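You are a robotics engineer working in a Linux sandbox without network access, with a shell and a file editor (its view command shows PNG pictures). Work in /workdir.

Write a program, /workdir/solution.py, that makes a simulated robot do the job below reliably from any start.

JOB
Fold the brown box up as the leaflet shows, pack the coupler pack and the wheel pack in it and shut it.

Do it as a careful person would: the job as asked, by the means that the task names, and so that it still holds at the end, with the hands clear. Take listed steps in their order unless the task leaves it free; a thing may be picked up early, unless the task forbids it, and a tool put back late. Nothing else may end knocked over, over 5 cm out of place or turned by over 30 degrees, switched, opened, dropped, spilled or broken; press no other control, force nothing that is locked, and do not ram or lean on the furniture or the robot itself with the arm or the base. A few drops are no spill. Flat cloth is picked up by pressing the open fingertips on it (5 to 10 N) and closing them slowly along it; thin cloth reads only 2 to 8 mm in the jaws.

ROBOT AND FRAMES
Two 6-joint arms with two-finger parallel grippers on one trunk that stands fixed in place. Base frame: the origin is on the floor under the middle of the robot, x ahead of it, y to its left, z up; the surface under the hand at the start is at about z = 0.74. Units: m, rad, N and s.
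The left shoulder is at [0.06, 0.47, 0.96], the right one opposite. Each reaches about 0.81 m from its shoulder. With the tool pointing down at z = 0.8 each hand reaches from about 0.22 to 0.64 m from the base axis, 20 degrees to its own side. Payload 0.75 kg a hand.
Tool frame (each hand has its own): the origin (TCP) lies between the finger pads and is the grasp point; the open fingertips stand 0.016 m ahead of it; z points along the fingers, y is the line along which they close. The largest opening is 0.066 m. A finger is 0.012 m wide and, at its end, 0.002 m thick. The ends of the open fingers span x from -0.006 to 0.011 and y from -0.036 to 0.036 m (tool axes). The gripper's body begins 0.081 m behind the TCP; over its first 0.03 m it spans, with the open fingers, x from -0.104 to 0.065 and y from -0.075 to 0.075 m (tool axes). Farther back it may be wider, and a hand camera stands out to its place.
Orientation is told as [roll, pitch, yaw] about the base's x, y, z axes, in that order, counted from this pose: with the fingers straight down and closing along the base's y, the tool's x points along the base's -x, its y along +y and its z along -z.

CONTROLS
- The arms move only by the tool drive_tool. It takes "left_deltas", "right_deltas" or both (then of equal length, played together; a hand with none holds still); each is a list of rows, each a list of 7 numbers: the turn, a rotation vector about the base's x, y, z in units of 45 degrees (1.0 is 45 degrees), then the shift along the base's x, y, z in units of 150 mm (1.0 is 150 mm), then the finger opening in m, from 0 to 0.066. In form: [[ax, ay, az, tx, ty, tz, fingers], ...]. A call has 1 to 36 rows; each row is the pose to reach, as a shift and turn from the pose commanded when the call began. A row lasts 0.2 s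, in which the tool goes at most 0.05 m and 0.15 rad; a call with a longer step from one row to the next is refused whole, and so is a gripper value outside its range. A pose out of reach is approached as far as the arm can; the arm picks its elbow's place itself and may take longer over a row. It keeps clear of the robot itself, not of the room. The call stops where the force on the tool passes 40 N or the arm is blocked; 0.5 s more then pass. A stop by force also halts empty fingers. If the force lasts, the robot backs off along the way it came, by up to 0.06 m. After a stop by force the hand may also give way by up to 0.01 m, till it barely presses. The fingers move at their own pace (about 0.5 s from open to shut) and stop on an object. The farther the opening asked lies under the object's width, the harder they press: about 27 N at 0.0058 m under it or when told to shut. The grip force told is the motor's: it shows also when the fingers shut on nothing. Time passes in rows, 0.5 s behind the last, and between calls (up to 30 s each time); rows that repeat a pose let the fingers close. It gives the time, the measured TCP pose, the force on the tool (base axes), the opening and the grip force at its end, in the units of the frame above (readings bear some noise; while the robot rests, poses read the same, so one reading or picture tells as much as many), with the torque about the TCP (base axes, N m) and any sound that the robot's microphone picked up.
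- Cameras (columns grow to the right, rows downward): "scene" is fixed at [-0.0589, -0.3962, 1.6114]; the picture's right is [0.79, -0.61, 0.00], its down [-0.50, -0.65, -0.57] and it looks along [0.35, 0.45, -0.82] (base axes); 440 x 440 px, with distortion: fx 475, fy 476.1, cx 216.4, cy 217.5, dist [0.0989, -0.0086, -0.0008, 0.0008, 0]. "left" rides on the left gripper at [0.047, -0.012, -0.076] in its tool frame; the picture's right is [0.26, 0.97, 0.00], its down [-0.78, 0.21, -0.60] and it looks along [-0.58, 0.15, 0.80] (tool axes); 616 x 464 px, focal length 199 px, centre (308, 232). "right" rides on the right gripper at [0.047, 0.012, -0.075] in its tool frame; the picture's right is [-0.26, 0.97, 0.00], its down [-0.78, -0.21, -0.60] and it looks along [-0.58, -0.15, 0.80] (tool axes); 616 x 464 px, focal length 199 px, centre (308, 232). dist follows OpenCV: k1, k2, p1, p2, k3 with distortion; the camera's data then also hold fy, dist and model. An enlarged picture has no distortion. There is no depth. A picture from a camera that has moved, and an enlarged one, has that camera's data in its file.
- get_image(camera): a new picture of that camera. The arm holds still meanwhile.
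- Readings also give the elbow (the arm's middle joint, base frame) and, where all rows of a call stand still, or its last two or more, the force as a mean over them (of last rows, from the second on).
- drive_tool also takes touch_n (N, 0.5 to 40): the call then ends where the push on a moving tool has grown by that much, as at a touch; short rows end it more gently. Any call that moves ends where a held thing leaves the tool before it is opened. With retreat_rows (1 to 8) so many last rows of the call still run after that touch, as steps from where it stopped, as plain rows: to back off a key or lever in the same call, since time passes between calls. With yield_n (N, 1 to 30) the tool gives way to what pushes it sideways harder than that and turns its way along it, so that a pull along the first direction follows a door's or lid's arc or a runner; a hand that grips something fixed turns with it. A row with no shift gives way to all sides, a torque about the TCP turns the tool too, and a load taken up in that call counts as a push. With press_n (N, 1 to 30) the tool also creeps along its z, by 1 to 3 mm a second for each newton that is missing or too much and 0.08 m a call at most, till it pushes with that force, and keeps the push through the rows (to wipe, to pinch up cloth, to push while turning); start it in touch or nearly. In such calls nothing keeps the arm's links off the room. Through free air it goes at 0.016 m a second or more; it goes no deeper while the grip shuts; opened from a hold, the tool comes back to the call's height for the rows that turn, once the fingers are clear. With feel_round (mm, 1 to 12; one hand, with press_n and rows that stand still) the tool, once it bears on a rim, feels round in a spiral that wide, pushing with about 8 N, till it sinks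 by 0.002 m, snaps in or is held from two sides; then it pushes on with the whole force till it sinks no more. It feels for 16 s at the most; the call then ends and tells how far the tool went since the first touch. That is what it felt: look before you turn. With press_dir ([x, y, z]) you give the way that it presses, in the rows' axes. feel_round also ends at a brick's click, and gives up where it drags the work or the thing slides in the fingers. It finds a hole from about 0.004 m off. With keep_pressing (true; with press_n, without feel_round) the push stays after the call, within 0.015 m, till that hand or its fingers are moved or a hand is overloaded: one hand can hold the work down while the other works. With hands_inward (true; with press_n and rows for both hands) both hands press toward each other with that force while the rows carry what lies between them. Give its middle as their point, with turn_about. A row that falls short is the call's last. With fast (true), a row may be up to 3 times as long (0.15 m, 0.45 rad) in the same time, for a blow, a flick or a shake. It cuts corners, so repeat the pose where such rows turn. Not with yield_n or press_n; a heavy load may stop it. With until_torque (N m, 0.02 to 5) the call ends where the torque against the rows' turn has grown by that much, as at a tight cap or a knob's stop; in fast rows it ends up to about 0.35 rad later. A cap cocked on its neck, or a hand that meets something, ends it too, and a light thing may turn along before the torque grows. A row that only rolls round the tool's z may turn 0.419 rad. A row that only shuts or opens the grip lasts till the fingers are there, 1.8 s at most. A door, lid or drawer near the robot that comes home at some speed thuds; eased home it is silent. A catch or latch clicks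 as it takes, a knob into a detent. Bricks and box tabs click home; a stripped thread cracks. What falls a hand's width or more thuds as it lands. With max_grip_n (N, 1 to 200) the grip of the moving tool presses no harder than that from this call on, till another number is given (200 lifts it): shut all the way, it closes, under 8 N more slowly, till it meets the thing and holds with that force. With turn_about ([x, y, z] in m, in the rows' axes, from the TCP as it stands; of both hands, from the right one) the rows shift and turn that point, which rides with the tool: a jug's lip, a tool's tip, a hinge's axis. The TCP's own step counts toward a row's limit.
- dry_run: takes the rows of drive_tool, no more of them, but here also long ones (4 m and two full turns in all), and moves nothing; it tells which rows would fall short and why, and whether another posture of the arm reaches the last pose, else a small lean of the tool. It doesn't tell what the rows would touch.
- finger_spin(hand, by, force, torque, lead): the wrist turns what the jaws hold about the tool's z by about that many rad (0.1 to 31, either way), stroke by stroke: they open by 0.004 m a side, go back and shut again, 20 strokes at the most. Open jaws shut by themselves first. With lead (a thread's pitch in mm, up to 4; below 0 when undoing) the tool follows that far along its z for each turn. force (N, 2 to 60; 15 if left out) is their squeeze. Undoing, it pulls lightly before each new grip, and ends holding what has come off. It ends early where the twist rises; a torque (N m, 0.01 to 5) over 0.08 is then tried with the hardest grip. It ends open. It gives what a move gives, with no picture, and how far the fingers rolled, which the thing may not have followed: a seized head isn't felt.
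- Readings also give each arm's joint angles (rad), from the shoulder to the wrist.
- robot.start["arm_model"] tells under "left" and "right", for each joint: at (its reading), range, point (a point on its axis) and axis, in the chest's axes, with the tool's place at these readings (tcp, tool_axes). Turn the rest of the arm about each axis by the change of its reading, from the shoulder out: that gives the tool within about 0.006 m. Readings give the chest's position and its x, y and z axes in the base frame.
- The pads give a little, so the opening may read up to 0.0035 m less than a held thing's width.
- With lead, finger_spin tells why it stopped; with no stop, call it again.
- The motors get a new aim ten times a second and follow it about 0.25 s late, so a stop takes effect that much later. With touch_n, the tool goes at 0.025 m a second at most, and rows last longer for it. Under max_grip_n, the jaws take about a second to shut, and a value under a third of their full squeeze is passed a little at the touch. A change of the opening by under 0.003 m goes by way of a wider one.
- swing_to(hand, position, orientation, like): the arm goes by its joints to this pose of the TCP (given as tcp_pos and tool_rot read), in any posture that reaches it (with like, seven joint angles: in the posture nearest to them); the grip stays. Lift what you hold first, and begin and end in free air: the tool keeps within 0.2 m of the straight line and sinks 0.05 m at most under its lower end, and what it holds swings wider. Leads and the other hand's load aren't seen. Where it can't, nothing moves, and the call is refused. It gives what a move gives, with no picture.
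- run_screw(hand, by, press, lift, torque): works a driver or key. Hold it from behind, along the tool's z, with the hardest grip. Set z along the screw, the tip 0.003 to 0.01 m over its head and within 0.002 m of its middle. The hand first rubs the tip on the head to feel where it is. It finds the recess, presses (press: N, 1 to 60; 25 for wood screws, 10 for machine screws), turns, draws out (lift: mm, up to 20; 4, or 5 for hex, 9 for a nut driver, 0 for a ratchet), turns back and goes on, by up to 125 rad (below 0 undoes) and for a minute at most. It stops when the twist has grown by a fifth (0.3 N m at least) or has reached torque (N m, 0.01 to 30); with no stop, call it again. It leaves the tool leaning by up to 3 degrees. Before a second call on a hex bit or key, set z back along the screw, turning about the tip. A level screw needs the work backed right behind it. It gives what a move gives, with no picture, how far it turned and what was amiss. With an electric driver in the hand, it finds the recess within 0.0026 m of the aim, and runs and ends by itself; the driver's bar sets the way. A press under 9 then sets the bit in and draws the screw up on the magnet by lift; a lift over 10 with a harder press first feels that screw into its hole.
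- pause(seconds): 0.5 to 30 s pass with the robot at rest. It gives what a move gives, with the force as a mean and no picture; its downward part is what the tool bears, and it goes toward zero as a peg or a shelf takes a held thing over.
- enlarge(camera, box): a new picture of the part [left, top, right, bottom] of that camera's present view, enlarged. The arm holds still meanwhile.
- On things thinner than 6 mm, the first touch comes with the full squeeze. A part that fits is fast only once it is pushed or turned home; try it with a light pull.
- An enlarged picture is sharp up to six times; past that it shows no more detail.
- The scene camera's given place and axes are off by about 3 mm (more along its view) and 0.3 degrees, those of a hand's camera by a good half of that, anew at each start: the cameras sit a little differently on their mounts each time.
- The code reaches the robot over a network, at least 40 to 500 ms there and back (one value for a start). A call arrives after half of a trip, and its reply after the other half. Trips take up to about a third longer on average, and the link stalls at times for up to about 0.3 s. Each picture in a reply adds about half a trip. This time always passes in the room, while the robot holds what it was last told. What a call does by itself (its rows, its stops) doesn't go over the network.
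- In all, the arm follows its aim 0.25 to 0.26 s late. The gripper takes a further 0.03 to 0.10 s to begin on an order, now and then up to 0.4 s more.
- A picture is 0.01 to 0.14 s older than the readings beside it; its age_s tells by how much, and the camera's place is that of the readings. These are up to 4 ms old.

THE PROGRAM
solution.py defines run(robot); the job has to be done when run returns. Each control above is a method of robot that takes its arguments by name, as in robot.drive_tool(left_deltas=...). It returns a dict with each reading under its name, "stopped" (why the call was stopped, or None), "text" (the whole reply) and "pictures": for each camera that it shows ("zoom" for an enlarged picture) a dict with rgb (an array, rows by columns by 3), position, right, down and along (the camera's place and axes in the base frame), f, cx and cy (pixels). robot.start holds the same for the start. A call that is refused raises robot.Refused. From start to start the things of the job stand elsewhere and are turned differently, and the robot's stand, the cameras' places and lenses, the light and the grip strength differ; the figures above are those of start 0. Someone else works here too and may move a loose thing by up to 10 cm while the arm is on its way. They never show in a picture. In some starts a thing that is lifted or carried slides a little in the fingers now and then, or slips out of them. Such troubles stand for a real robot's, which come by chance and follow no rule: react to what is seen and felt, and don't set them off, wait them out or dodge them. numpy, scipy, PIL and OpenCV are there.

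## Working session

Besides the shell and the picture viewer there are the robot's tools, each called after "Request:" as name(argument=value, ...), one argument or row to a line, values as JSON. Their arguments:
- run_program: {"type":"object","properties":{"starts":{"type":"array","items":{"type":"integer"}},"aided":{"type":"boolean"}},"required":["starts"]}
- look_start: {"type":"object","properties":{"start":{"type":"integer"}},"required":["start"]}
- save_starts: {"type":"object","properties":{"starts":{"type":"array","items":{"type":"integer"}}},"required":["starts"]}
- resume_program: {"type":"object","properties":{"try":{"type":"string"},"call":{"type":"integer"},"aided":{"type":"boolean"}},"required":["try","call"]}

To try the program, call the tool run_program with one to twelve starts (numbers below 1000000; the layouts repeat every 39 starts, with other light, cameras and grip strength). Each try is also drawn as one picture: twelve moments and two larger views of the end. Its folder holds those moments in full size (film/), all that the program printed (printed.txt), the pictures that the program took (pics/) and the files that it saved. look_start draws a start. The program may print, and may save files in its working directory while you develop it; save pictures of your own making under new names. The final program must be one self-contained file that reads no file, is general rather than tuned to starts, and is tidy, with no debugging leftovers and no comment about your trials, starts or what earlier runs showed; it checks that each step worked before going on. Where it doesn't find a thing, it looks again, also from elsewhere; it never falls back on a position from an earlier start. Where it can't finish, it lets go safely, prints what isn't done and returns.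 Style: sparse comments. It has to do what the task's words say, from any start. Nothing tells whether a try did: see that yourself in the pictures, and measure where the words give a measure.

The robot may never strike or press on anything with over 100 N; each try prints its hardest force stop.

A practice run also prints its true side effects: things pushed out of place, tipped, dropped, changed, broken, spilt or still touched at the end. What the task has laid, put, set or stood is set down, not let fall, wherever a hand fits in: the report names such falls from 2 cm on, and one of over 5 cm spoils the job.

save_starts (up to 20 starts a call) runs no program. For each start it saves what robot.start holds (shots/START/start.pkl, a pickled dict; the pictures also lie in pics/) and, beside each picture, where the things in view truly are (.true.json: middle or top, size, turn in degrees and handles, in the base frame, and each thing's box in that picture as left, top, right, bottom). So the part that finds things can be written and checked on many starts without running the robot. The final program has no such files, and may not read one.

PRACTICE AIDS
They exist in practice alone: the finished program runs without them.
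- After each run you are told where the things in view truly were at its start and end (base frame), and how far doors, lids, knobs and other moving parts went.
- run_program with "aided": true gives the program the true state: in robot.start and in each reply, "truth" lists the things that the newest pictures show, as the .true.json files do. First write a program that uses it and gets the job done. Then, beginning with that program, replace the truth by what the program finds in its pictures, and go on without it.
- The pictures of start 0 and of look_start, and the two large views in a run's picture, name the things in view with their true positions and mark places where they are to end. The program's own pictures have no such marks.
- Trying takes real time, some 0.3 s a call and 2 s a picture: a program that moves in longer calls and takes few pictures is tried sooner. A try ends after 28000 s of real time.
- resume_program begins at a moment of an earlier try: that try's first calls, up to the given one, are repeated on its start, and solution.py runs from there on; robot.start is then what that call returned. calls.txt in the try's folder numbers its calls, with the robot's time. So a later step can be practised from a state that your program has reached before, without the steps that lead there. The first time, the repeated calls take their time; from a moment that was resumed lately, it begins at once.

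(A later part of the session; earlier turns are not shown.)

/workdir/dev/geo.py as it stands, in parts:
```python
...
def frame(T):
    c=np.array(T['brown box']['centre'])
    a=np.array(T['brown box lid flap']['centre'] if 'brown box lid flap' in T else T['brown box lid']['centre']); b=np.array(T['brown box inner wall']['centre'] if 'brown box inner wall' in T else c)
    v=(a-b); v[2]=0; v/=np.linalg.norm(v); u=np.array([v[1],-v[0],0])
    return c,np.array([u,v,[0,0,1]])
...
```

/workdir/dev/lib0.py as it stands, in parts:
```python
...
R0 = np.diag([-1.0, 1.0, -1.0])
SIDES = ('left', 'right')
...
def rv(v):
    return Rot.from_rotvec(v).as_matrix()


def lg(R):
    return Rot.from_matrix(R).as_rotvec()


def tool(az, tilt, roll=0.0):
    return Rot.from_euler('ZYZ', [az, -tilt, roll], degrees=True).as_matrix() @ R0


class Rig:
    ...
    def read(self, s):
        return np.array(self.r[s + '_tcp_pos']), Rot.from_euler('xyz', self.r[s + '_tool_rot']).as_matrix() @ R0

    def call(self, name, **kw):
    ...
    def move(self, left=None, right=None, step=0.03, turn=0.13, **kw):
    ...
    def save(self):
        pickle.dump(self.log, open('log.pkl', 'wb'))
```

View /workdir/dev/a.png

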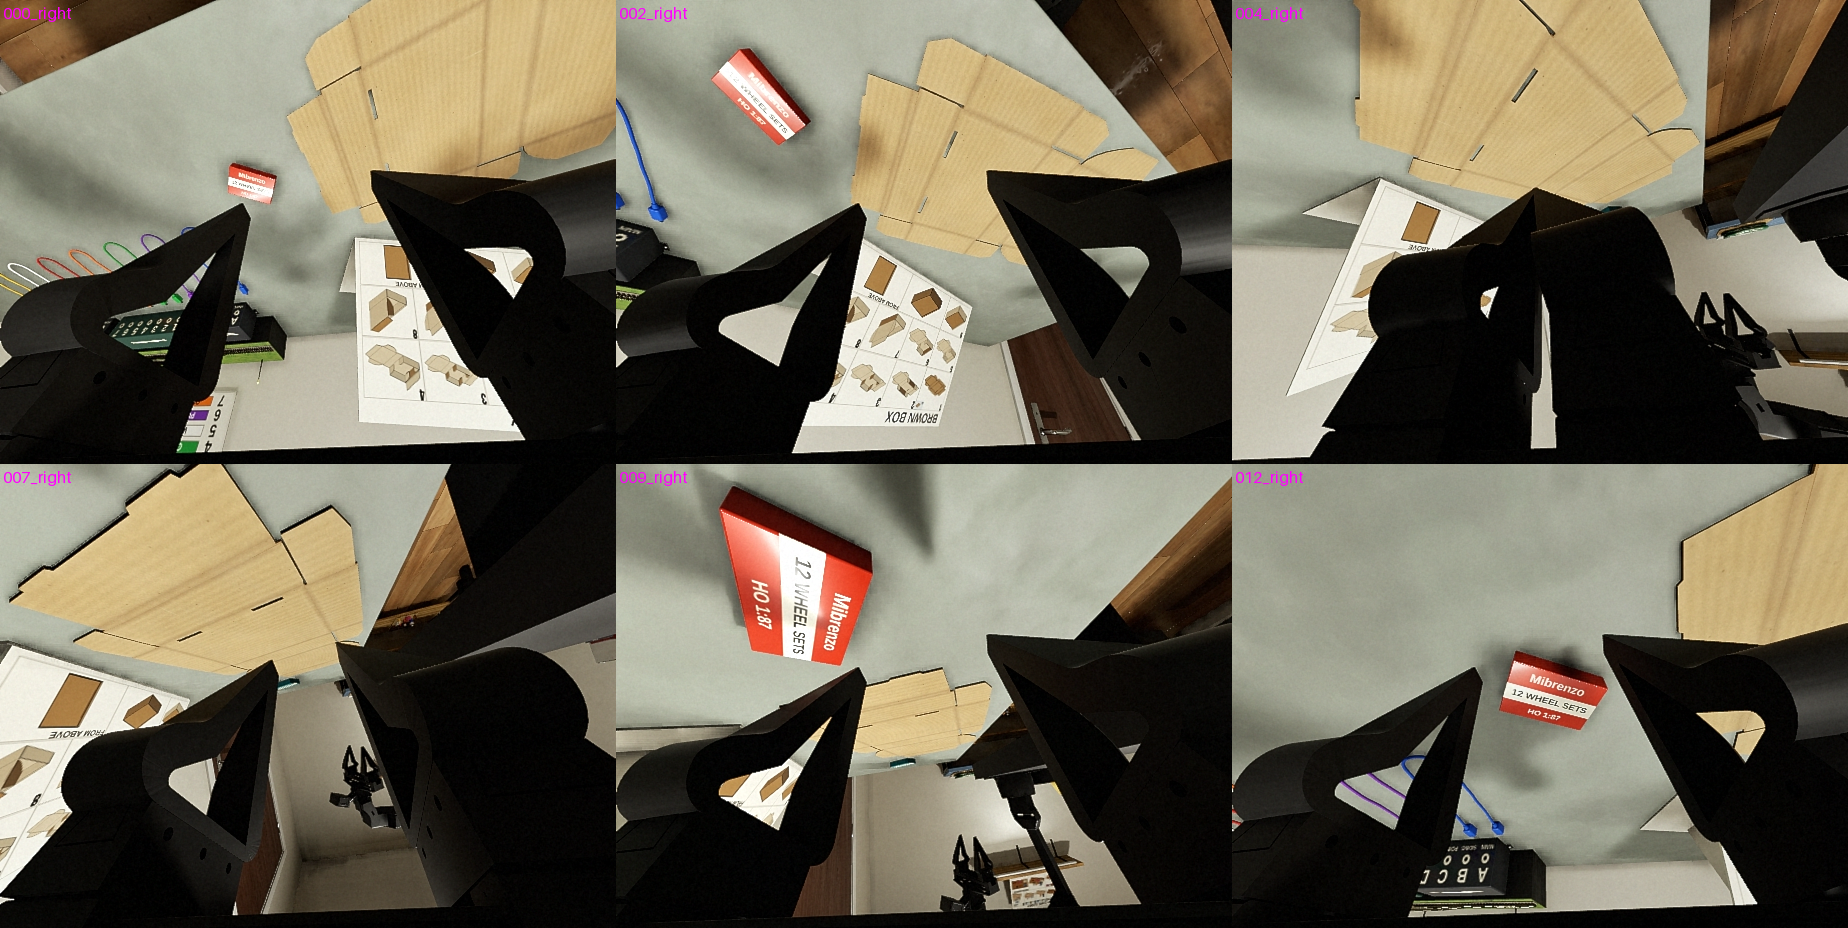

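View /workdir/runs/004_start8/film.png

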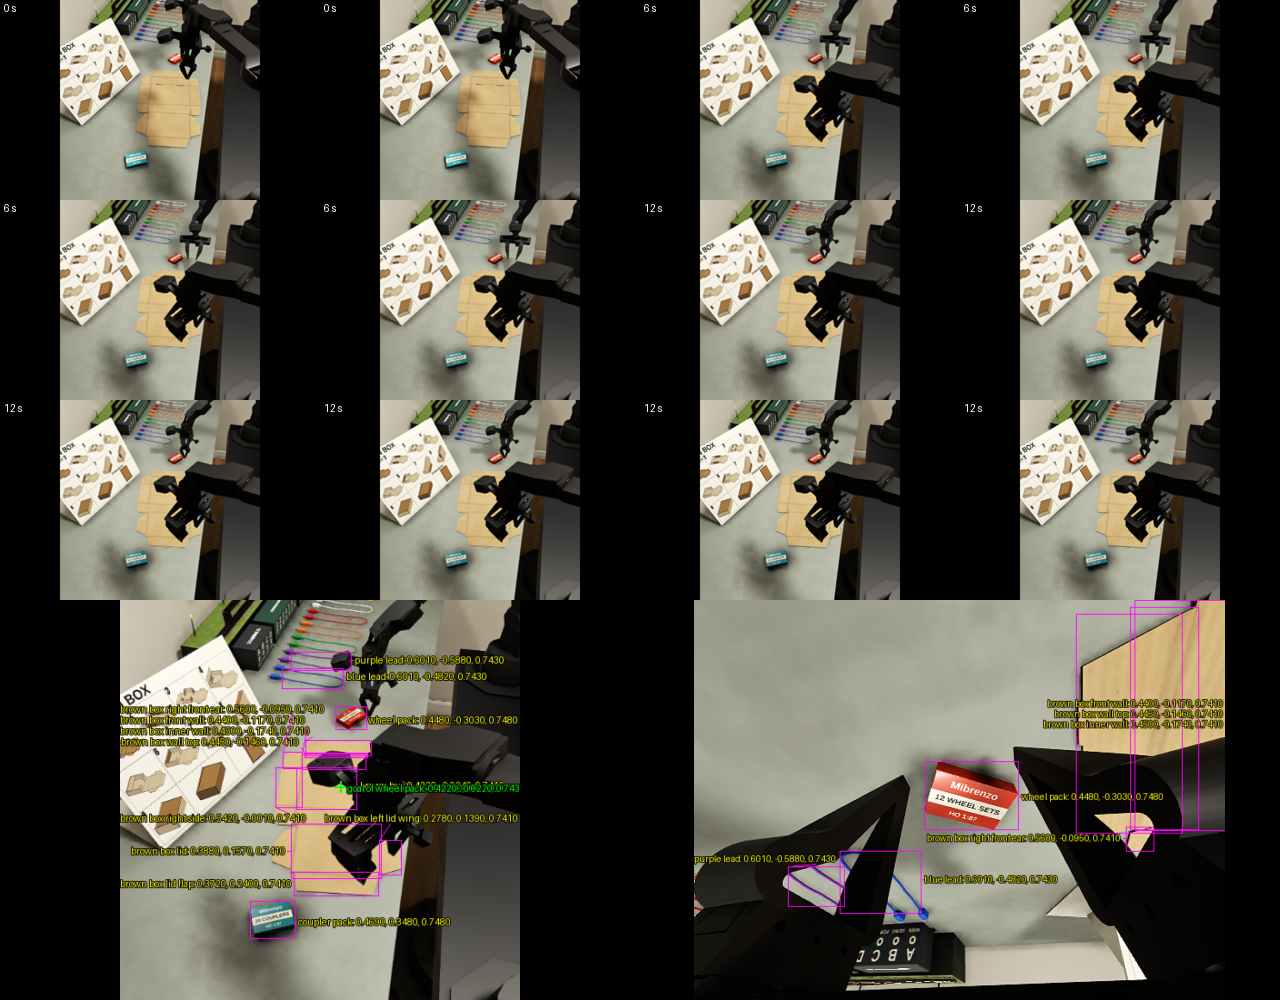

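```bash
cd /workdir && cat > dev/kin0.py <<'E'
import sys; sys.path.insert(0,'dev')
from lib0 import *
np.set_printoptions(precision=4,suppress=True,linewidth=160)
def zero(m):
    P=np.array(m['point']);A=np.array(m['axis']);q=np.array(m['at']);tcp=np.array(m['tcp']);T=np.array(m['tool_axes'])
    T=T.T
    for i in range(7):
        if i==2: continue
        R=rv(-q[i]*A[i]/np.linalg.norm(A[i]))
        P[i+1:]=(P[i+1:]-P[i])@R.T+P[i];A[i+1:]=A[i+1:]@R.T;tcp=R@(tcp-P[i])+P[i];T=R@T
    return P,A,tcp,T
for s in [0,8]:
    st=pickle.load(open(f'shots/{s}/start.pkl','rb'))
    for h in SIDES:
        P,A,t,T=zero(st['arm_model'][h])
        if s==0: print(np.hstack([P,A]))
        print(t,T.ravel())
for s in range(0,39,3):
    st=pickle.load(open(f'shots/{s}/start.pkl','rb'))
    for h in SIDES:
        R=Rot.from_euler('xyz',st[h+'_tool_rot']).as_matrix()@R0; c=st['pictures'][h]
        print(s,h,st[h+'_tcp_pos'],st[h+'_tool_rot'],R.T@(c['position']-st[h+'_tcp_pos']),R.T@c['along'],c['f'],c['cx'],c['cy'],c.get('dist'))
E
python3 dev/kin0.py
```

```text
[[ 0.06    0.47   -0.048   0.      0.     -1.    ]
 [ 0.06    0.47   -0.      0.      1.      0.    ]
 [ 0.06    0.47   -0.      0.      0.      0.    ]
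 [ 0.1195  0.47    0.3     0.      1.     -0.    ]
 [ 0.1195  0.47    0.5     0.0001  0.0001 -0.9999]
 [ 0.1196  0.47    0.6     0.      1.      0.0001]
 [ 0.1195  0.47    0.7047 -0.      0.0002 -1.    ]]
[0.1194 0.47   0.7997] [ 1.      0.0008 -0.0008 -0.0009  1.     -0.0002  0.0008  0.0002  1.    ]
[[ 0.06   -0.47   -0.0481  0.      0.      1.    ]
 [ 0.06   -0.47    0.     -0.      1.      0.    ]
 [ 0.06   -0.47    0.      0.      0.      0.    ]
 [ 0.1195 -0.47    0.3    -0.      1.     -0.    ]
 [ 0.1195 -0.47    0.4999  0.      0.      1.    ]
 [ 0.1195 -0.47    0.6    -0.      1.     -0.0001]
 [ 0.1195 -0.47    0.7048  0.      0.0001  1.    ]]
[ 0.1194 -0.47    0.7998] [ 1.     -0.0008 -0.0008  0.0008  1.      0.0001  0.0008 -0.0001  1.    ]
[0.1196 0.47   0.7998] [ 1.      0.0006 -0.0006 -0.0007  1.      0.      0.0006 -0.      1.    ]
[ 0.1193 -0.47    0.7997] [ 1.     -0.0006 -0.0007  0.0006  1.      0.      0.0007 -0.      1.    ]
0 left [0.3251, 0.1407, 1.0601] [0.01, 0.007, -0.002] [ 0.0477 -0.0123 -0.0745] [-0.5765  0.1543  0.8024] 199.2 308.0 232.0 None
0 right [0.4051, -0.2341, 0.9696] [-0.007, 0.009, 0.002] [ 0.0472  0.013  -0.0761] [-0.5774 -0.1508  0.8024] 199.2 308.0 232.0 None
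3 left [0.3917, 0.1474, 0.9683] [0.01, 0.007, 0.0] [ 0.0466 -0.0131 -0.0748] [-0.5768  0.1522  0.8026] 199.2 308.0 232.0 None
3 right [0.3234, -0.1449, 1.0496] [-0.01, 0.007, 0.0] [ 0.0468  0.0118 -0.0761] [-0.5759 -0.1529  0.8031] 199.2 308.0 232.0 None
6 left [0.3464, 0.073, 1.0218] [0.012, 0.009, -0.002] [ 0.0467 -0.0124 -0.0747] [-0.5766  0.1511  0.8029] 199.2 308.0 232.0 None
6 right [0.4413, -0.3449, 0.9743] [-0.005, 0.01, 0.0] [ 0.047  0.012 -0.076] [-0.5756 -0.155   0.803 ] 199.2 308.0 232.0 None
9 left [0.2805, 0.0736, 1.0619] [0.012, 0.009, -0.002] [ 0.0471 -0.0132 -0.0746] [-0.5769  0.1533  0.8022] 199.2 308.0 232.0 None
9 right [0.4465, -0.3284, 1.0259] [-0.004, 0.009, 0.002] [ 0.0476  0.012  -0.0759] [-0.5756 -0.1518  0.8035] 199.2 308.0 232.0 None
12 left [0.2804, 0.0742, 1.0512] [0.01, 0.007, -0.002] [ 0.0468 -0.0125 -0.0748] [-0.5774  0.1537  0.802 ] 199.2 308.0 232.0 None
12 right [0.361, -0.2106, 1.0278] [-0.006, 0.009, 0.0] [ 0.047   0.012  -0.0758] [-0.577  -0.1528  0.8024] 199.2 308.0 232.0 None
15 left [0.3478, 0.0659, 1.0006] [0.012, 0.007, 0.0] [ 0.0465 -0.0129 -0.0745] [-0.578   0.1528  0.8016] 199.2 308.0 232.0 None
15 right [0.4663, -0.3632, 1.0104] [-0.002, 0.01, 0.002] [ 0.0469  0.0123 -0.0762] [-0.5766 -0.153   0.8026] 199.2 308.0 232.0 None
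18 left [0.3324, 0.1229, 1.0526] [0.01, 0.007, -0.002] [ 0.0476 -0.0129 -0.0749] [-0.5764  0.1529  0.8028] 199.2 308.0 232.0 None
18 right [0.3213, -0.1485, 1.0268] [-0.009, 0.005, 0.002] [ 0.0474  0.0126 -0.076 ] [-0.5767 -0.1528  0.8025] 199.2 308.0 232.0 None
21 left [0.3472, 0.0684, 1.0291] [0.012, 0.007, 0.002] [ 0.0474 -0.0128 -0.0742] [-0.577   0.1519  0.8025] 199.2 308.0 232.0 None
21 right [0.4637, -0.316, 0.9732] [-0.007, 0.009, 0.002] [ 0.0476  0.0126 -0.0762] [-0.5767 -0.152   0.8026] 199.2 308.0 232.0 None
24 left [0.3514, 0.0425, 1.001] [0.012, 0.011, -0.002] [ 0.0469 -0.0121 -0.0748] [-0.5782  0.153   0.8014] 199.2 308.0 232.0 None
24 right [0.4252, -0.2727, 0.981] [-0.005, 0.007, 0.002] [ 0.0464  0.0126 -0.076 ] [-0.5767 -0.1546  0.8022] 199.2 308.0 232.0 None
27 left [0.3217, 0.1494, 1.0137] [0.01, 0.007, 0.002] [ 0.0477 -0.0124 -0.0748] [-0.5775  0.1509  0.8023] 199.2 308.0 232.0 None
27 right [0.326, -0.1375, 1.0181] [-0.011, 0.007, 0.002] [ 0.0472  0.0129 -0.0761] [-0.5767 -0.1544  0.8021] 199.2 308.0 232.0 None
30 left [0.2856, 0.0519, 1.0498] [0.012, 0.007, 0.0] [ 0.0476 -0.012  -0.0745] [-0.5766  0.1537  0.8024] 199.2 308.0 232.0 None
30 right [0.3985, -0.2915, 1.0772] [-0.007, 0.01, 0.002] [ 0.047   0.0131 -0.0761] [-0.5763 -0.1521  0.8029] 199.2 308.0 232.0 None
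33 left [0.3527, 0.0287, 0.9833] [0.012, 0.007, -0.002] [ 0.0471 -0.0121 -0.0749] [-0.5773  0.1532  0.802 ] 199.2 308.0 232.0 None
33 right [0.4436, -0.3742, 1.0297] [-0.002, 0.01, 0.002] [ 0.0469  0.0126 -0.0761] [-0.5771 -0.1532  0.8022] 199.2 308.0 232.0 None
36 left [0.4204, 0.211, 0.9746] [0.009, 0.01, 0.0] [ 0.0469 -0.0119 -0.0747] [-0.5766  0.1537  0.8025] 199.2 308.0 232.0 None
36 right [0.3339, -0.1187, 1.0151] [-0.013, 0.009, 0.001] [ 0.0472  0.0124 -0.0758] [-0.5776 -0.1507  0.8024] 199.2 308.0 232.0 None
```

```bash
cd /workdir && cat > dev/kin.py <<'E'

SIGN = {'left': 1.0, 'right': -1.0}
UPPER, FORE, HAND = np.hypot(0.0595, 0.3), 0.3, 0.1998
KINK = np.arctan2(0.0595, 0.3)
X, Y, Z = np.eye(3)
AXES = (Z, Y, Y, Z, Y, Z)
LINKS = np.array([[0, 0, 0], [0.0595, 0, 0.3], [0, 0, 0.2], [0, 0, 0.1], [0, 0, 0.1048], [0, 0, 0.095]])


def shoulder(s):
    return np.array([0.06, 0.47 * SIGN[s], 0.96])


def joints(reading, s):
    m = -SIGN[s]
    return np.delete(reading[s + '_joint angles'], 2) * [m, 1, 1, m, 1, m]


def turn(axis, a):
    x, y, z = axis
    K = np.array([[0, -z, y], [z, 0, -x], [-y, x, 0]])
    return np.eye(3) + np.sin(a) * K + (1 - np.cos(a)) * K @ K


def chain(s, q):
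    p, R, points, axes = shoulder(s), np.eye(3), [], []
    for axis, a, link in zip(AXES, q, LINKS):
        points.append(p)
        axes.append(R @ axis)
        R = R @ turn(axis, a)
        p = p + R @ link
    return p, R, np.array(points), np.array(axes)


def ik(s, p, R, near=None):
    w = p - HAND * R[:, 2] - shoulder(s)
    d = np.linalg.norm(w)
    if d > UPPER + FORE - 0.002:
        return None
    bend = np.arccos((d * d - UPPER ** 2 - FORE ** 2) / (2 * UPPER * FORE))
    q1 = np.arctan2(w[1], w[0])
    q2 = np.arctan2(np.hypot(w[0], w[1]), w[2]) - np.arctan2(FORE * np.sin(bend), UPPER + FORE * np.cos(bend)) - KINK
    M = (turn(Z, q1) @ turn(Y, q2 + bend + KINK)).T @ R
    q = np.array([q1, q2, bend + KINK, np.arctan2(M[1, 2], M[0, 2]), np.arccos(np.clip(M[2, 2], -1, 1)), np.arctan2(M[2, 1], -M[2, 0])])
    return q

E
cat > dev/e2.py <<'E'

def run(robot):
    g = Rig(robot)
    T = {t['name']: t for t in robot.start['truth']}
    c = np.array(T['brown box']['centre'])
    rng = np.random.default_rng(1)
    park = {s: ([0.36, 0.45 * SIGN[s], 1.0], tool(-30 * SIGN[s], 10), 0.066) for s in SIDES}
    try:
        g.move(left=[park['left']], right=[park['right']])
        g.call('get_image', camera='scene')
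        for s in SIDES:
            m = SIGN[s]
            n = 0
            while n < 22:
                p = c + [rng.uniform(-0.14, 0.08), 0.05 + m * rng.uniform(-0.08, 0.25), rng.uniform(0.05, 0.16)]
                R = tool(-m * rng.uniform(20, 110), rng.uniform(0, 50), rng.uniform(-100, 100))
                q = ik(s, p, R)
                if q is None or q[1] > 1.0 or q[4] < 0.3 or abs(q[3]) > 1.5 or abs(q[5]) > 2.6:
                    continue
                cam = p + R @ [0.047, 0, -0.075]; a = R @ [-0.2, 0, 0.98]
                hit = cam + a * (0.74 - cam[2]) / a[2] - c
                if abs(hit[0]) > 0.13 or abs(hit[1] - 0.05) > 0.2:
                    continue
                n += 1
                g.move(**{s: [(p, R, 0.066)]}, step=0.045, turn=0.145)
                g.call('get_image', camera=s)
            g.move(**{s: [park[s]]})
        if c[0] > 0.42:
            g.move(left=[([0.36, 0.08, 1.0], tool(-90, 65), 0.066)], right=[([0.36, -0.08, 0.9], tool(90, 10), 0.066)])
            for roll, w in ((0, 0.066), (45, 0.066), (90, 0.066), (135, 0.066), (180, 0.066), (180, 0), (90, 0), (0, 0), (-45, 0), (-90, 0)):
                g.move(right=[([0.36, -0.08, 0.9], tool(90, 10, -roll), w), (None, None, w)], turn=0.4)
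                g.call('enlarge', camera='left', box=[140, 20, 476, 272])
    finally:
        g.save()
E
cat dev/lib0.py dev/kin.py dev/e2.py > solution.py
```

```text
(no output)
```

Request:
run_program(
  starts=[8,1],
  aided=true,
)

```text
start 8: the program ran to its end; ended at 142 s after 113 calls; force stops 0; side effects: none; picture: runs/005_start8/film.png
truly, at the start (base frame, m): brown box middle [0.422, -0.024, 0.741], turned 11.0 degrees; coupler pack middle [0.469, 0.348, 0.748], turned -152.0 degrees; brown box inside top [0.422, -0.022, 0.743], turned 11.0 degrees; wheel pack middle [0.448, -0.303, 0.748], turned 58.0 degrees; brown box left front ear middle [0.32, -0.14, 0.741], turned to -0.0 degrees (shut 90.0, open 0.0); brown box inner wall middle [0.45, -0.174, 0.741], turned to -0.0 degrees (shut 90.0, open 0.0); brown box wall top middle [0.445, -0.146, 0.741], turned to -0.0 degrees (shut 90.0, open 0.0); brown box front wall middle [0.44, -0.117, 0.741], turned to -0.0 degrees (shut 90.0, open 0.0); brown box left lid wing middle [0.278, 0.139, 0.741], turned to 0.0 degrees (shut 90.0, open 0.0); brown box lid middle [0.388, 0.157, 0.741], turned to -0.0 degrees (shut 90.0, open 0.0); brown box back wall middle [0.405, 0.069, 0.741], turned to -0.0 degrees (shut 90.0, open 0.0); brown box left back ear middle [0.285, 0.046, 0.741], turned to 0.0 degrees (shut 90.0, open 0.0); brown box left side middle [0.302, -0.047, 0.741], turned to 0.0 degrees (shut 90.0, open 0.0); brown box lid flap middle [0.372, 0.24, 0.741], turned to 0.0 degrees (shut 90.0, open 0.0); brown box right front ear middle [0.56, -0.095, 0.741], turned to -0.0 degrees (shut 90.0, open 0.0); brown box right lid wing middle [0.497, 0.181, 0.741],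 turned to 0.0 degrees (shut 90.0, open 0.0)
truly, at the end (base frame, m): brown box middle [0.422, -0.024, 0.741], turned 11.0 degrees; coupler pack middle [0.469, 0.348, 0.748], turned -152.0 degrees; brown box inside top [0.422, -0.022, 0.743], turned 11.0 degrees; wheel pack middle [0.448, -0.303, 0.748], turned 58.0 degrees; brown box left side middle [0.302, -0.047, 0.741], turned to 0.0 degrees (shut 90.0, open 0.0); brown box left front ear middle [0.32, -0.14, 0.741], turned to -0.0 degrees (shut 90.0, open 0.0); brown box front wall middle [0.44, -0.117, 0.741], turned to -0.0 degrees (shut 90.0, open 0.0); brown box wall top middle [0.445, -0.146, 0.741], turned to -0.0 degrees (shut 90.0, open 0.0); brown box inner wall middle [0.45, -0.174, 0.741], turned to -0.0 degrees (shut 90.0, open 0.0); brown box left back ear middle [0.285, 0.046, 0.741], turned to 0.0 degrees (shut 90.0, open 0.0); brown box back wall middle [0.405, 0.069, 0.741], turned to -0.0 degrees (shut 90.0, open 0.0); brown box right side middle [0.542, -0.001, 0.741], turned to 0.0 degrees (shut 90.0, open 0.0); brown box right front ear middle [0.56, -0.095, 0.741], turned to -0.0 degrees (shut 90.0, open 0.0); brown box lid middle [0.388, 0.157, 0.741], turned to -0.0 degrees (shut 90.0, open 0.0); brown box left lid wing middle [0.278, 0.139, 0.741], turned to 0.0 degrees (shut 90.0, open 0.0); brown box right back ear middle [0.525, 0.091, 0.741], turned to 0.0 degrees (shut 90.0, open 0.0)
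truly, parts that move: brown box left front ear turns from 90 (shut) to 0 (open) degrees: -0 at the start, -0 to -0 on the way, -0 at the end; brown box inner wall turns from 90 (shut) to 0 (open) degrees: -0 at the start, -0 to -0 on the way, -0 at the end; brown box wall top turns from 90 (shut) to 0 (open) degrees: -0 at the start, -0 to -0 on the way, -0 at the end; brown box front wall turns from 90 (shut) to 0 (open) degrees: -0 at the start, -0 to -0 on the way, -0 at the end; brown box left lid wing turns from 90 (shut) to 0 (open) degrees: 0 at the start, 0 to 0 on the way, 0 at the end; brown box lid turns from 90 (shut) to 0 (open) degrees: -0 at the start, -0 to -0 on the way, -0 at the end; brown box back wall turns from 90 (shut) to 0 (open) degrees: -0 at the start, -0 to -0 on the way, -0 at the end; brown box left back ear turns from 90 (shut) to 0 (open) degrees: 0 at the start, 0 to 0 on the way, 0 at the end

start 1: the program ran to its end; ended at 122 s after 92 calls; force stops 0; side effects: none; picture: runs/005_start1/film.png
truly, at the start (base frame, m): brown box middle [0.357, -0.009, 0.741], turned -8.0 degrees; coupler pack middle [0.313, 0.369, 0.748], turned 94.0 degrees; brown box inside top [0.357, -0.008, 0.743], turned -8.0 degrees; wheel pack middle [0.481, -0.398, 0.748], turned 45.0 degrees; brown box inner wall middle [0.337, -0.16, 0.741], turned to -0.0 degrees (shut 90.0, open 0.0); brown box right front ear middle [0.465, -0.12, 0.741], turned to -0.0 degrees (shut 90.0, open 0.0); brown box wall top middle [0.34, -0.132, 0.741], turned to -0.0 degrees (shut 90.0, open 0.0); brown box front wall middle [0.344, -0.103, 0.741], turned to -0.0 degrees (shut 90.0, open 0.0); brown box back wall middle [0.37, 0.084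, 0.741], turned to -0.0 degrees (shut 90.0, open 0.0); brown box lid middle [0.382, 0.173, 0.741], turned to -0.0 degrees (shut 90.0, open 0.0); brown box right side middle [0.478, -0.026, 0.741], turned to 0.0 degrees (shut 90.0, open 0.0); brown box left back ear middle [0.249, 0.1, 0.741], turned to 0.0 degrees (shut 90.0, open 0.0); brown box left lid wing middle [0.272, 0.191, 0.741], turned to 0.0 degrees (shut 90.0, open 0.0); brown box left front ear middle [0.223, -0.087, 0.741], turned to -0.0 degrees (shut 90.0, open 0.0); brown box lid flap middle [0.393, 0.257, 0.741], turned to 0.0 degrees (shut 90.0, open 0.0); brown box left side middle [0.236, 0.007, 0.741], turned to 0.0 degrees (shut 90.0, open 0.0)
truly, at the end (base frame, m): brown box middle [0.357, -0.009, 0.741], turned -8.0 degrees; coupler pack middle [0.313, 0.369, 0.748], turned 94.0 degrees; brown box inside top [0.357, -0.008, 0.743], turned -8.0 degrees; wheel pack middle [0.481, -0.398, 0.748], turned 45.0 degrees; blue lead middle [0.551, -0.532, 0.743]; brown box lid flap middle [0.393, 0.257, 0.741], turned to 0.0 degrees (shut 90.0, open 0.0); purple lead middle [0.551, -0.638, 0.743]; brown box left lid wing middle [0.272, 0.191, 0.741], turned to 0.0 degrees (shut 90.0, open 0.0); brown box lid middle [0.382, 0.173, 0.741], turned to -0.0 degrees (shut 90.0, open 0.0); blue plug middle [0.676, -0.505, 0.747], turned -90.0 degrees; blue plug middle [0.676, -0.559, 0.747], turned -90.0 degrees; brown box right lid wing middle [0.492, 0.161, 0.741], turned to 0.0 degrees (shut 90.0, open 0.0); green lead middle [0.551, -0.744, 0.743]; brown box inner wall middle [0.337, -0.16, 0.741], turned to -0.0 degrees (shut 90.0, open 0.0); purple plug middle [0.676, -0.611, 0.747], turned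 -90.0 degrees; brown box wall top middle [0.34, -0.132, 0.741], turned to -0.0 degrees (shut 90.0, open 0.0)
truly, parts that move: brown box inner wall turns from 90 (shut) to 0 (open) degrees: -0 at the start, -0 to -0 on the way, -0 at the end; brown box right front ear turns from 90 (shut) to 0 (open) degrees: -0 at the start, -0 to -0 on the way, -0 at the end; brown box wall top turns from 90 (shut) to 0 (open) degrees: -0 at the start, -0 to -0 on the way, -0 at the end; brown box front wall turns from 90 (shut) to 0 (open) degrees: -0 at the start, -0 to -0 on the way, -0 at the end; brown box back wall turns from 90 (shut) to 0 (open) degrees: -0 at the start, -0 to -0 on the way, -0 at the end; brown box lid turns from 90 (shut) to 0 (open) degrees: -0 at the start, -0 to -0 on the way, -0 at the end; brown box right side turns from 90 (shut) to 0 (open) degrees: 0 at the start, 0 to 0 on the way, 0 at the end; brown box left back ear turns from 90 (shut) to 0 (open) degrees: 0 at the start, 0 to 0 on the way, 0 at the end
```

```bash
cd /workdir; python3 dev/mont.py 'runs/005*/pics/*zoom.png' 4 350
```

```text
10
```

View /workdir/dev/a.png

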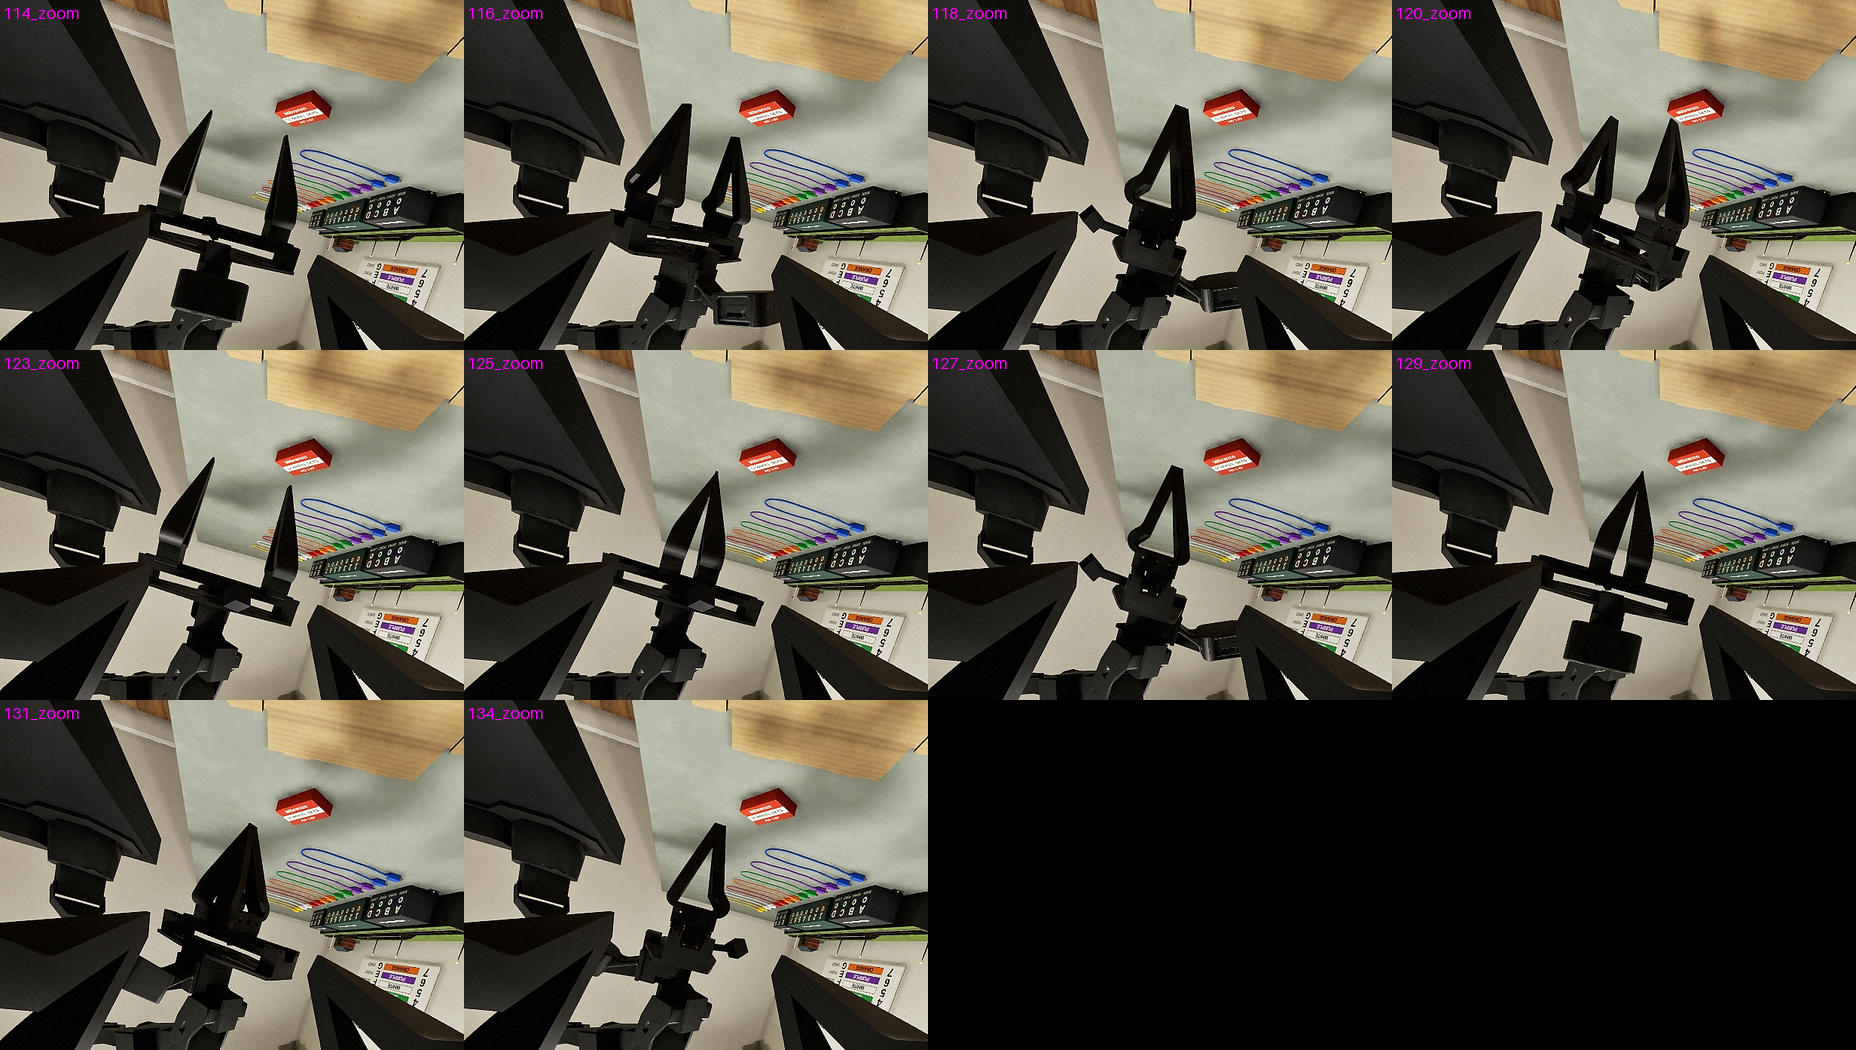

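```bash
cd /workdir && cat > dev/cal.py <<'E'
import sys,json; sys.path.insert(0,'dev')
exec(open('dev/lib0.py').read()); exec(open('dev/kin.py').read())
from geo import frame
from mont import mont
np.set_printoptions(precision=2,suppress=True,linewidth=180)
half=np.array([(0,-174),(37,-174),(37,-177),(70,-177),(70,-174),(91,-174),(93.5,-120),(97.5,-119),(99.5,-124),(135.5,-124),(145.3,-104),(145.3,-66),(146.8,-66),(146.8,66),(145.3,66),(145.3,104),(135,123),(99.5,123),(92.5,127),(104,131),(118,144),(134.5,173),(134.5,224),(92.5,241),(92.5,248),(86.5,248),(75,290),(0,290)])/1000
out=np.vstack([half,half[::-1]*[-1,1]])
P=[];Tn=[];ID=[]
for i,(a,b) in enumerate(zip(out[:-1],out[1:])):
    L=np.linalg.norm(b-a)
    if L<0.01: continue
    n=int(L/0.003)
    for t in (np.arange(n)+1)/(n+1): P.append([*(a+(b-a)*t),0.003]);Tn.append([*((b-a)/L),0]);ID.append(i)
P=np.array(P);Tn=np.array(Tn);ID=np.array(ID)
def proj(c,R,f,cx,cy,W):
    D=(W-c)@R
    return np.c_[f*D[:,0]/D[:,2]+cx-.5,f*D[:,1]/D[:,2]+cy-.5],D
def samp(im,xy): return cv2.remap(im,xy[...,0].astype('f4'),xy[...,1].astype('f4'),cv2.INTER_LINEAR)
def fit(pic,W,TW):
    c=pic['position'].copy();R=Rot.from_matrix(np.c_[pic['right'],pic['down'],pic['along']]).as_matrix();f=pic['f']
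    im=pic['rgb'].astype('f4');ch=im[...,0]-im[...,2]
    dark=cv2.morphologyEx((cv2.GaussianBlur(im.max(2),(0,0),1)<60).astype('u1'),cv2.MORPH_OPEN,np.ones((7,7)))
    dark=cv2.dilate(dark,np.ones((7,7))).astype('f4')
    for rng in [25,20,15,10,8,5,4,3,3]:
        g=cv2.GaussianBlur(ch,(0,0),max(0.6,rng/12))
        x,D=proj(c,R,f,pic['cx'],pic['cy'],W);x2,_=proj(c,R,f,pic['cx'],pic['cy'],W+TW*1e-4)
        t=x2-x;t/=np.linalg.norm(t,axis=1)[:,None];n=np.c_[-t[:,1],t[:,0]]
        s=np.arange(-rng,rng+.01,0.25)
        xy=x[:,None]+n[:,None]*s[None,:,None]
        e=samp(g,xy-n[:,None]*.75)-samp(g,xy+n[:,None]*.75)
        e*=(samp(dark,xy)==0)*(xy[...,0]>2)*(xy[...,0]<im.shape[1]-3)*(xy[...,1]>2)*(xy[...,1]<im.shape[0]-3)
        k=e.argmax(1);r=s[k];ok=(e.max(1)>12)&(D[:,2]>0.02)&(abs(r)<rng-.3)
        z=D[:,2];G=np.c_[n[:,0]*f/z,n[:,1]*f/z,-(n[:,0]*D[:,0]+n[:,1]*D[:,1])*f/z**2]@R.T
        J=np.c_[-G,-np.cross(W-c,G)][ok];rr=r[ok];d=np.zeros(6)
        for it in range(6):
            w=1/(1+((rr-J@d)/(rng/8))**2)
            H=J.T@(J*w[:,None])+np.diag([1/0.01**2]*3+[1/0.1**2]*3)*(rng/3)**2*(3 if rng>5 else .05)
            d=np.linalg.solve(H,J.T@(w*rr))
        c+=d[:3];R=rv(d[3:])@R
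    vis=pic['rgb'].copy()
    for p in x[ok]: cv2.circle(vis,(int(round(p[0])),int(round(p[1]))),1,(0,0,255),-1)
    return c,R,ok.sum(),np.median(abs(rr)),vis,H,(ID[ok],rr/np.linalg.norm(G[ok,:2],axis=1),np.einsum('ij,ij->i',np.cross(TW,Z),c-W)[ok]>0)
if __name__=='__main__':
  res={};E=[]
  for run in ['005_start8','005_start1']:
    log=pickle.load(open(f'runs/{run}/log.pkl','rb'))
    cb,Rb=frame({t['name']:t for t in log[0][2]['truth']});cb[2]=0.74
    W=P@Rb+cb;TW=Tn@Rb;V=[]
    for name,kw,r in log:
        if 'left_tcp_pos' in r: last=r
        if name=='get_image' and kw['camera'] in SIDES:
            s=kw['camera'];pic=r['pictures'][s]
            c,R,n,e,vis,H,ed=fit(pic,W,TW);V.append(vis);E.append(np.array(ed).T)
            Rr=Rot.from_matrix(np.c_[pic['right'],pic['down'],pic['along']]).as_matrix()
            q=joints(last,s);p,Rt,_,_=chain(s,q)
            dR=R@Rr.T;pt=c+dR@(p-pic['position']);qt=ik(s,pt,dR@Rt)
            qc=ik(s,*last['cmd'][s])
            res.setdefault((run,s),[]).append(dict(q=q,qc=qc,c=c,R=R,c0=pic['position'],R0=Rr,H=H,n=n,e=e,F=last[s+'_wrist_force'],Tq=last[s+'_torque']))
            if run=='005_start8': print(s[0],n,e,'dp',(pt-p)*1000,'dR',np.degrees(lg(dR)),'dq',np.degrees(qt-q),'q',q,'cmd',np.degrees(q-qc).round(1))
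    mont(V[::5][:8],4,350)
  pickle.dump(res,open('dev/cal.pkl','wb'))
  E=np.vstack(E)
  for i in np.unique(E[:,0]).astype(int): print(i,(out[i]*1000).round(),[np.round(np.median(E[(E[:,0]==i)&(E[:,2]==k),1])*1000,1).item() for k in (0,1)],end='; ')
E
python3 dev/cal.py 2>/dev/null | sed -n '1,12p;23,34p;45,$p'
```

```text
l 206 0.125 dp [-7.9  -3.3   3.03] dR [ 0.66 -0.51  0.05] dq [-1.37 -0.6   0.48  2.06  1.29 -2.48] q [-0.85  0.52  1.69  0.69  0.42 -1.16] cmd [ 0.6 -1.6  2.3 -1.2 -1.1  1.5]
l 326 0.25 dp [-1.49  2.69  4.52] dR [ 0.79 -0.51 -0.29] dq [-0.32 -0.96  0.39  1.44  0.63 -1.05] q [-0.7   0.34  1.98 -0.1   0.74  0.76] cmd [ 0.6  0.9 -0.2 -2.   1.2  1.7]
l 295 0.25 dp [-4.3  -1.95  3.56] dR [ 0.42 -0.93 -0.18] dq [-1.03 -0.38 -0.03  1.96  0.62 -1.9 ] q [-1.07  0.4   1.71  0.22  0.64 -2.11] cmd [-0.3 -1.2  1.1  1.3  0.6 -1.2]
l 156 0.25 dp [-4.01 -2.95  6.12] dR [ 0.4  -1.   -0.22] dq [-0.9  -1.18  0.86  1.17 -0.31 -1.2 ] q [-0.58  0.58  1.44 -0.02  0.98 -1.43] cmd [-0.5 -1.3  2.   1.  -1.1 -1.1]
l 202 0.25 dp [-5.35  3.41  2.38] dR [ 0.67 -0.48 -0.17] dq [-0.46 -1.28  1.61  1.09 -0.39 -0.68] q [-0.85  0.66  1.35 -0.49  0.78 -0.46] cmd [ 0.  -1.7  2.5  0.2 -0.8 -0.2]
l 191 0.0 dp [-4.66  3.37  2.32] dR [ 0.43 -0.41 -0.41] dq [-0.32 -1.15  1.46  0.72 -0.29 -0.19] q [-0.85  0.56  1.47 -0.21  0.72 -0.46] cmd [-0.1  1.   1.1 -0.9 -0.6  0.5]
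l 321 0.25 dp [-2.3   1.02  5.28] dR [ 0.84 -0.33 -0.25] dq [-0.61 -0.91 -0.11  1.43  1.15 -1.44] q [-0.71  0.15  2.1  -0.2   0.8  -0.05] cmd [ 0.1  0.3  0.4 -1.3 -0.2  0.6]
l 172 0.0 dp [-0.91  7.5  -0.41] dR [ 0.76 -0.32 -0.36] dq [ 0.3  -0.95  1.48  0.6   0.07  0.4 ] q [-0.95  0.6   1.52 -0.78  0.53  1.88] cmd [ 0.6 -0.4 -0.5  1.5  2.8 -1.5]
l 334 0.25 dp [0.88 3.82 3.78] dR [ 0.95 -0.7  -0.16] dq [-0.1  -0.64  0.05  1.44  0.7  -0.77] q [-0.8   0.32  1.8  -0.16  1.01  1.22] cmd [ 0.2  1.7 -1.3 -1.4  1.9  1.4]
l 131 0.25 dp [-13.42  -3.42  10.9 ] dR [-1.08 -2.09 -1.78] dq [-1.45 -2.9   3.82  4.16 -2.55 -3.74] q [-0.83  0.55  1.58  0.52  0.52 -2.3 ] cmd [-0.3 -0.9  1.4  1.8  0.1 -1.9]
l 171 0.25 dp [-3.84  5.41  2.83] dR [ 0.41 -0.67  0.25] dq [-0.26 -3.11  5.54  1.03 -2.46 -0.8 ] q [-0.92  1.    0.58  0.08  1.27  0.32] cmd [ 0.5 -0.1  0.1 -1.5  0.7  0.6]
l 153 0.0 dp [-4.37  3.    3.62] dR [ 0.52 -0.87 -0.07] dq [-0.53 -1.59  2.45  1.26 -0.86 -0.97] q [-0.93  0.9   0.98  0.12  1.11 -0.33] cmd [ 0.4  1.2  1.3 -1.  -0.7  1.1]
r 184 0.25 dp [-0.13  3.04 -1.37] dR [-1.88 -1.94  0.45] dq [ 1.16  0.84 -1.39 -2.78  0.62  1.35] q [ 0.82  0.96  0.85  0.03  1.33 -0.27] cmd [-0.8 -1.6  3.3  1.1 -1.4 -0.9]
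r 173 0.25 dp [-4.08  2.9  -5.55] dR [-1.66 -1.49  0.85] dq [ 1.    0.21  0.15 -2.64 -0.74  0.79] q [ 0.72  0.85  1.04  0.56  0.78 -1.34] cmd [-0.4  2.1 -0.3  0.9  2.1 -0.5]
r 286 0.25 dp [-2.66  5.18 -1.71] dR [-1.24 -1.21  1.75] dq [ 1.43  0.47 -0.59 -3.81 -0.09  2.69] q [ 0.78  0.47  1.97  0.25  0.43 -0.41] cmd [-0.4  1.7 -0.1  2.8  0.3 -3.1]
r 358 0.0 dp [-2.33  2.81 -3.2 ] dR [-1.56 -0.99  1.68] dq [ 1.55  0.45 -0.44 -2.84 -0.72  1.83] q [ 0.61  0.12  2.28  0.71  0.62 -1.9 ] cmd [-0.3  1.  -1.4 -1.1  2.3  1.1]
r 189 0.25 dp [ 2.93  2.39 -0.01] dR [-1.3  -2.05  0.73] dq [ 0.68  1.07 -2.04 -2.56  1.28  0.61] q [ 1.13  0.74  1.08  0.04  1.21 -1.7 ] cmd [-0.7  0.3 -0.8  1.3  2.2 -0.8]
r 282 0.25 dp [-1.24  4.14 -1.95] dR [-1.26 -1.55  1.49] dq [ 1.19  0.69 -1.04 -3.03  0.35  1.72] q [0.96 0.56 1.71 0.19 0.7  0.62] cmd [ 0.1  1.2  0.3  0.2  0.1 -0.6]
r 170 0.25 dp [0.43 2.73 0.17] dR [-1.09 -1.66  1.42] dq [ 0.63  0.57 -1.24 -2.54  0.95  0.57] q [ 1.13  0.68  1.43  0.05  0.67 -1.69] cmd [-0.5 -0.1 -0.5  1.2  2.6 -1. ]
r 237 0.25 dp [-6.46  4.69 -5.62] dR [-2.42 -0.32  1.6 ] dq [ 1.39  0.11 -0.31 -2.89 -0.54  1.57] q [ 0.36  0.67  1.52  0.99  1.01 -0.22] cmd [ 0.   1.5  0.7  0.6 -0.1 -0.7]
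r 305 0.25 dp [-1.28  4.15 -2.04] dR [-1.13 -1.79  1.3 ] dq [ 1.12  0.75 -1.03 -3.01  0.34  1.58] q [1.05 0.62 1.55 0.08 0.74 0.53] cmd [-0.1 -1.4  1.8  0.4 -1.  -0.2]
r 316 0.25 dp [-2.47  3.76 -2.69] dR [-1.27 -1.6   0.94] dq [ 0.97  0.76 -1.15 -2.92  0.5   1.39] q [1.03 0.67 1.28 0.24 0.71 1.14] cmd [ 0.1 -1.2  2.2 -0.8 -0.5  0.3]
r 129 0.0 dp [ 0.68  5.44 -0.22] dR [-1.52 -1.4   1.26] dq [ 1.25  0.87 -1.57 -2.48  0.97  1.38] q [ 0.85  0.62  1.57 -0.01  0.96  1.35] cmd [ 0.7  1.1  0.5 -0.8 -0.6  0.7]
r 319 0.25 dp [-0.87  3.7  -2.37] dR [-1.53 -1.7   1.17] dq [ 1.21  0.77 -1.21 -3.02  0.44  1.74] q [0.94 0.59 1.53 0.24 0.88 0.74] cmd [-0.2  1.   1.7 -0.7 -0.3  0.7]
0 [   0. -174.] [0.0, 0.0]; 2 [  37. -177.] [0.0, 0.0]; 4 [  70. -174.] [0.0, 0.0]; 5 [  91. -174.] [0.0, 0.2]; 8 [ 100. -124.] [0.0, 0.0]; 9 [ 136. -124.] [0.0, nan]; 10 [ 145. -104.] [-0.2, nan]; 12 [147. -66.] [0.0, nan]; 14 [145.  66.] [-0.4, nan]; 15 [145. 104.] [0.0, 0.2]; 16 [135. 123.] [1.3, 0.8]; 18 [ 92. 127.] [0.8, 0.6]; 19 [104. 131.] [0.5, 0.5]; 20 [118. 144.] [0.0, 0.4]; 21 [134. 173.] [0.0, nan]; 22 [134. 224.] [0.0, 0.0]; 25 [ 86. 248.] [0.0, nan]; 26 [ 75. 290.] [0.0, 0.0]; 28 [ -0. 290.] [0.0, 0.0]; 29 [-75. 290.] [0.0, 0.3]; 32 [-92. 241.] [0.0, 0.0]; 33 [-134.  224.] [-0.2, 0.0]; 34 [-134.  173.] [0.2, 0.3]; 35 [-118.  144.] [0.7, 0.6]; 36 [-104.  131.] [1.0, 0.9]; 38 [-100.  123.] [1.3, 1.2]; 39 [-135.  123.] [0.2, 0.2]; 40 [-145.  104.] [-0.4, -0.3]; 42 [-147.   66.] [0.0, 0.0]; 44 [-145.  -66.] [-0.2, -0.2]; 45 [-145. -104.] [-0.3, -0.3]; 46 [-136. -124.] [0.0, 0.0]; 49 [ -94. -120.] [0.0, 0.1]; 50 [ -91. -174.] [0.0, 0.0]; 52 [ -70. -177.] [0.0, 0.0]; 54 [ -37. -174.] [0.0, 0.0]; 
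```

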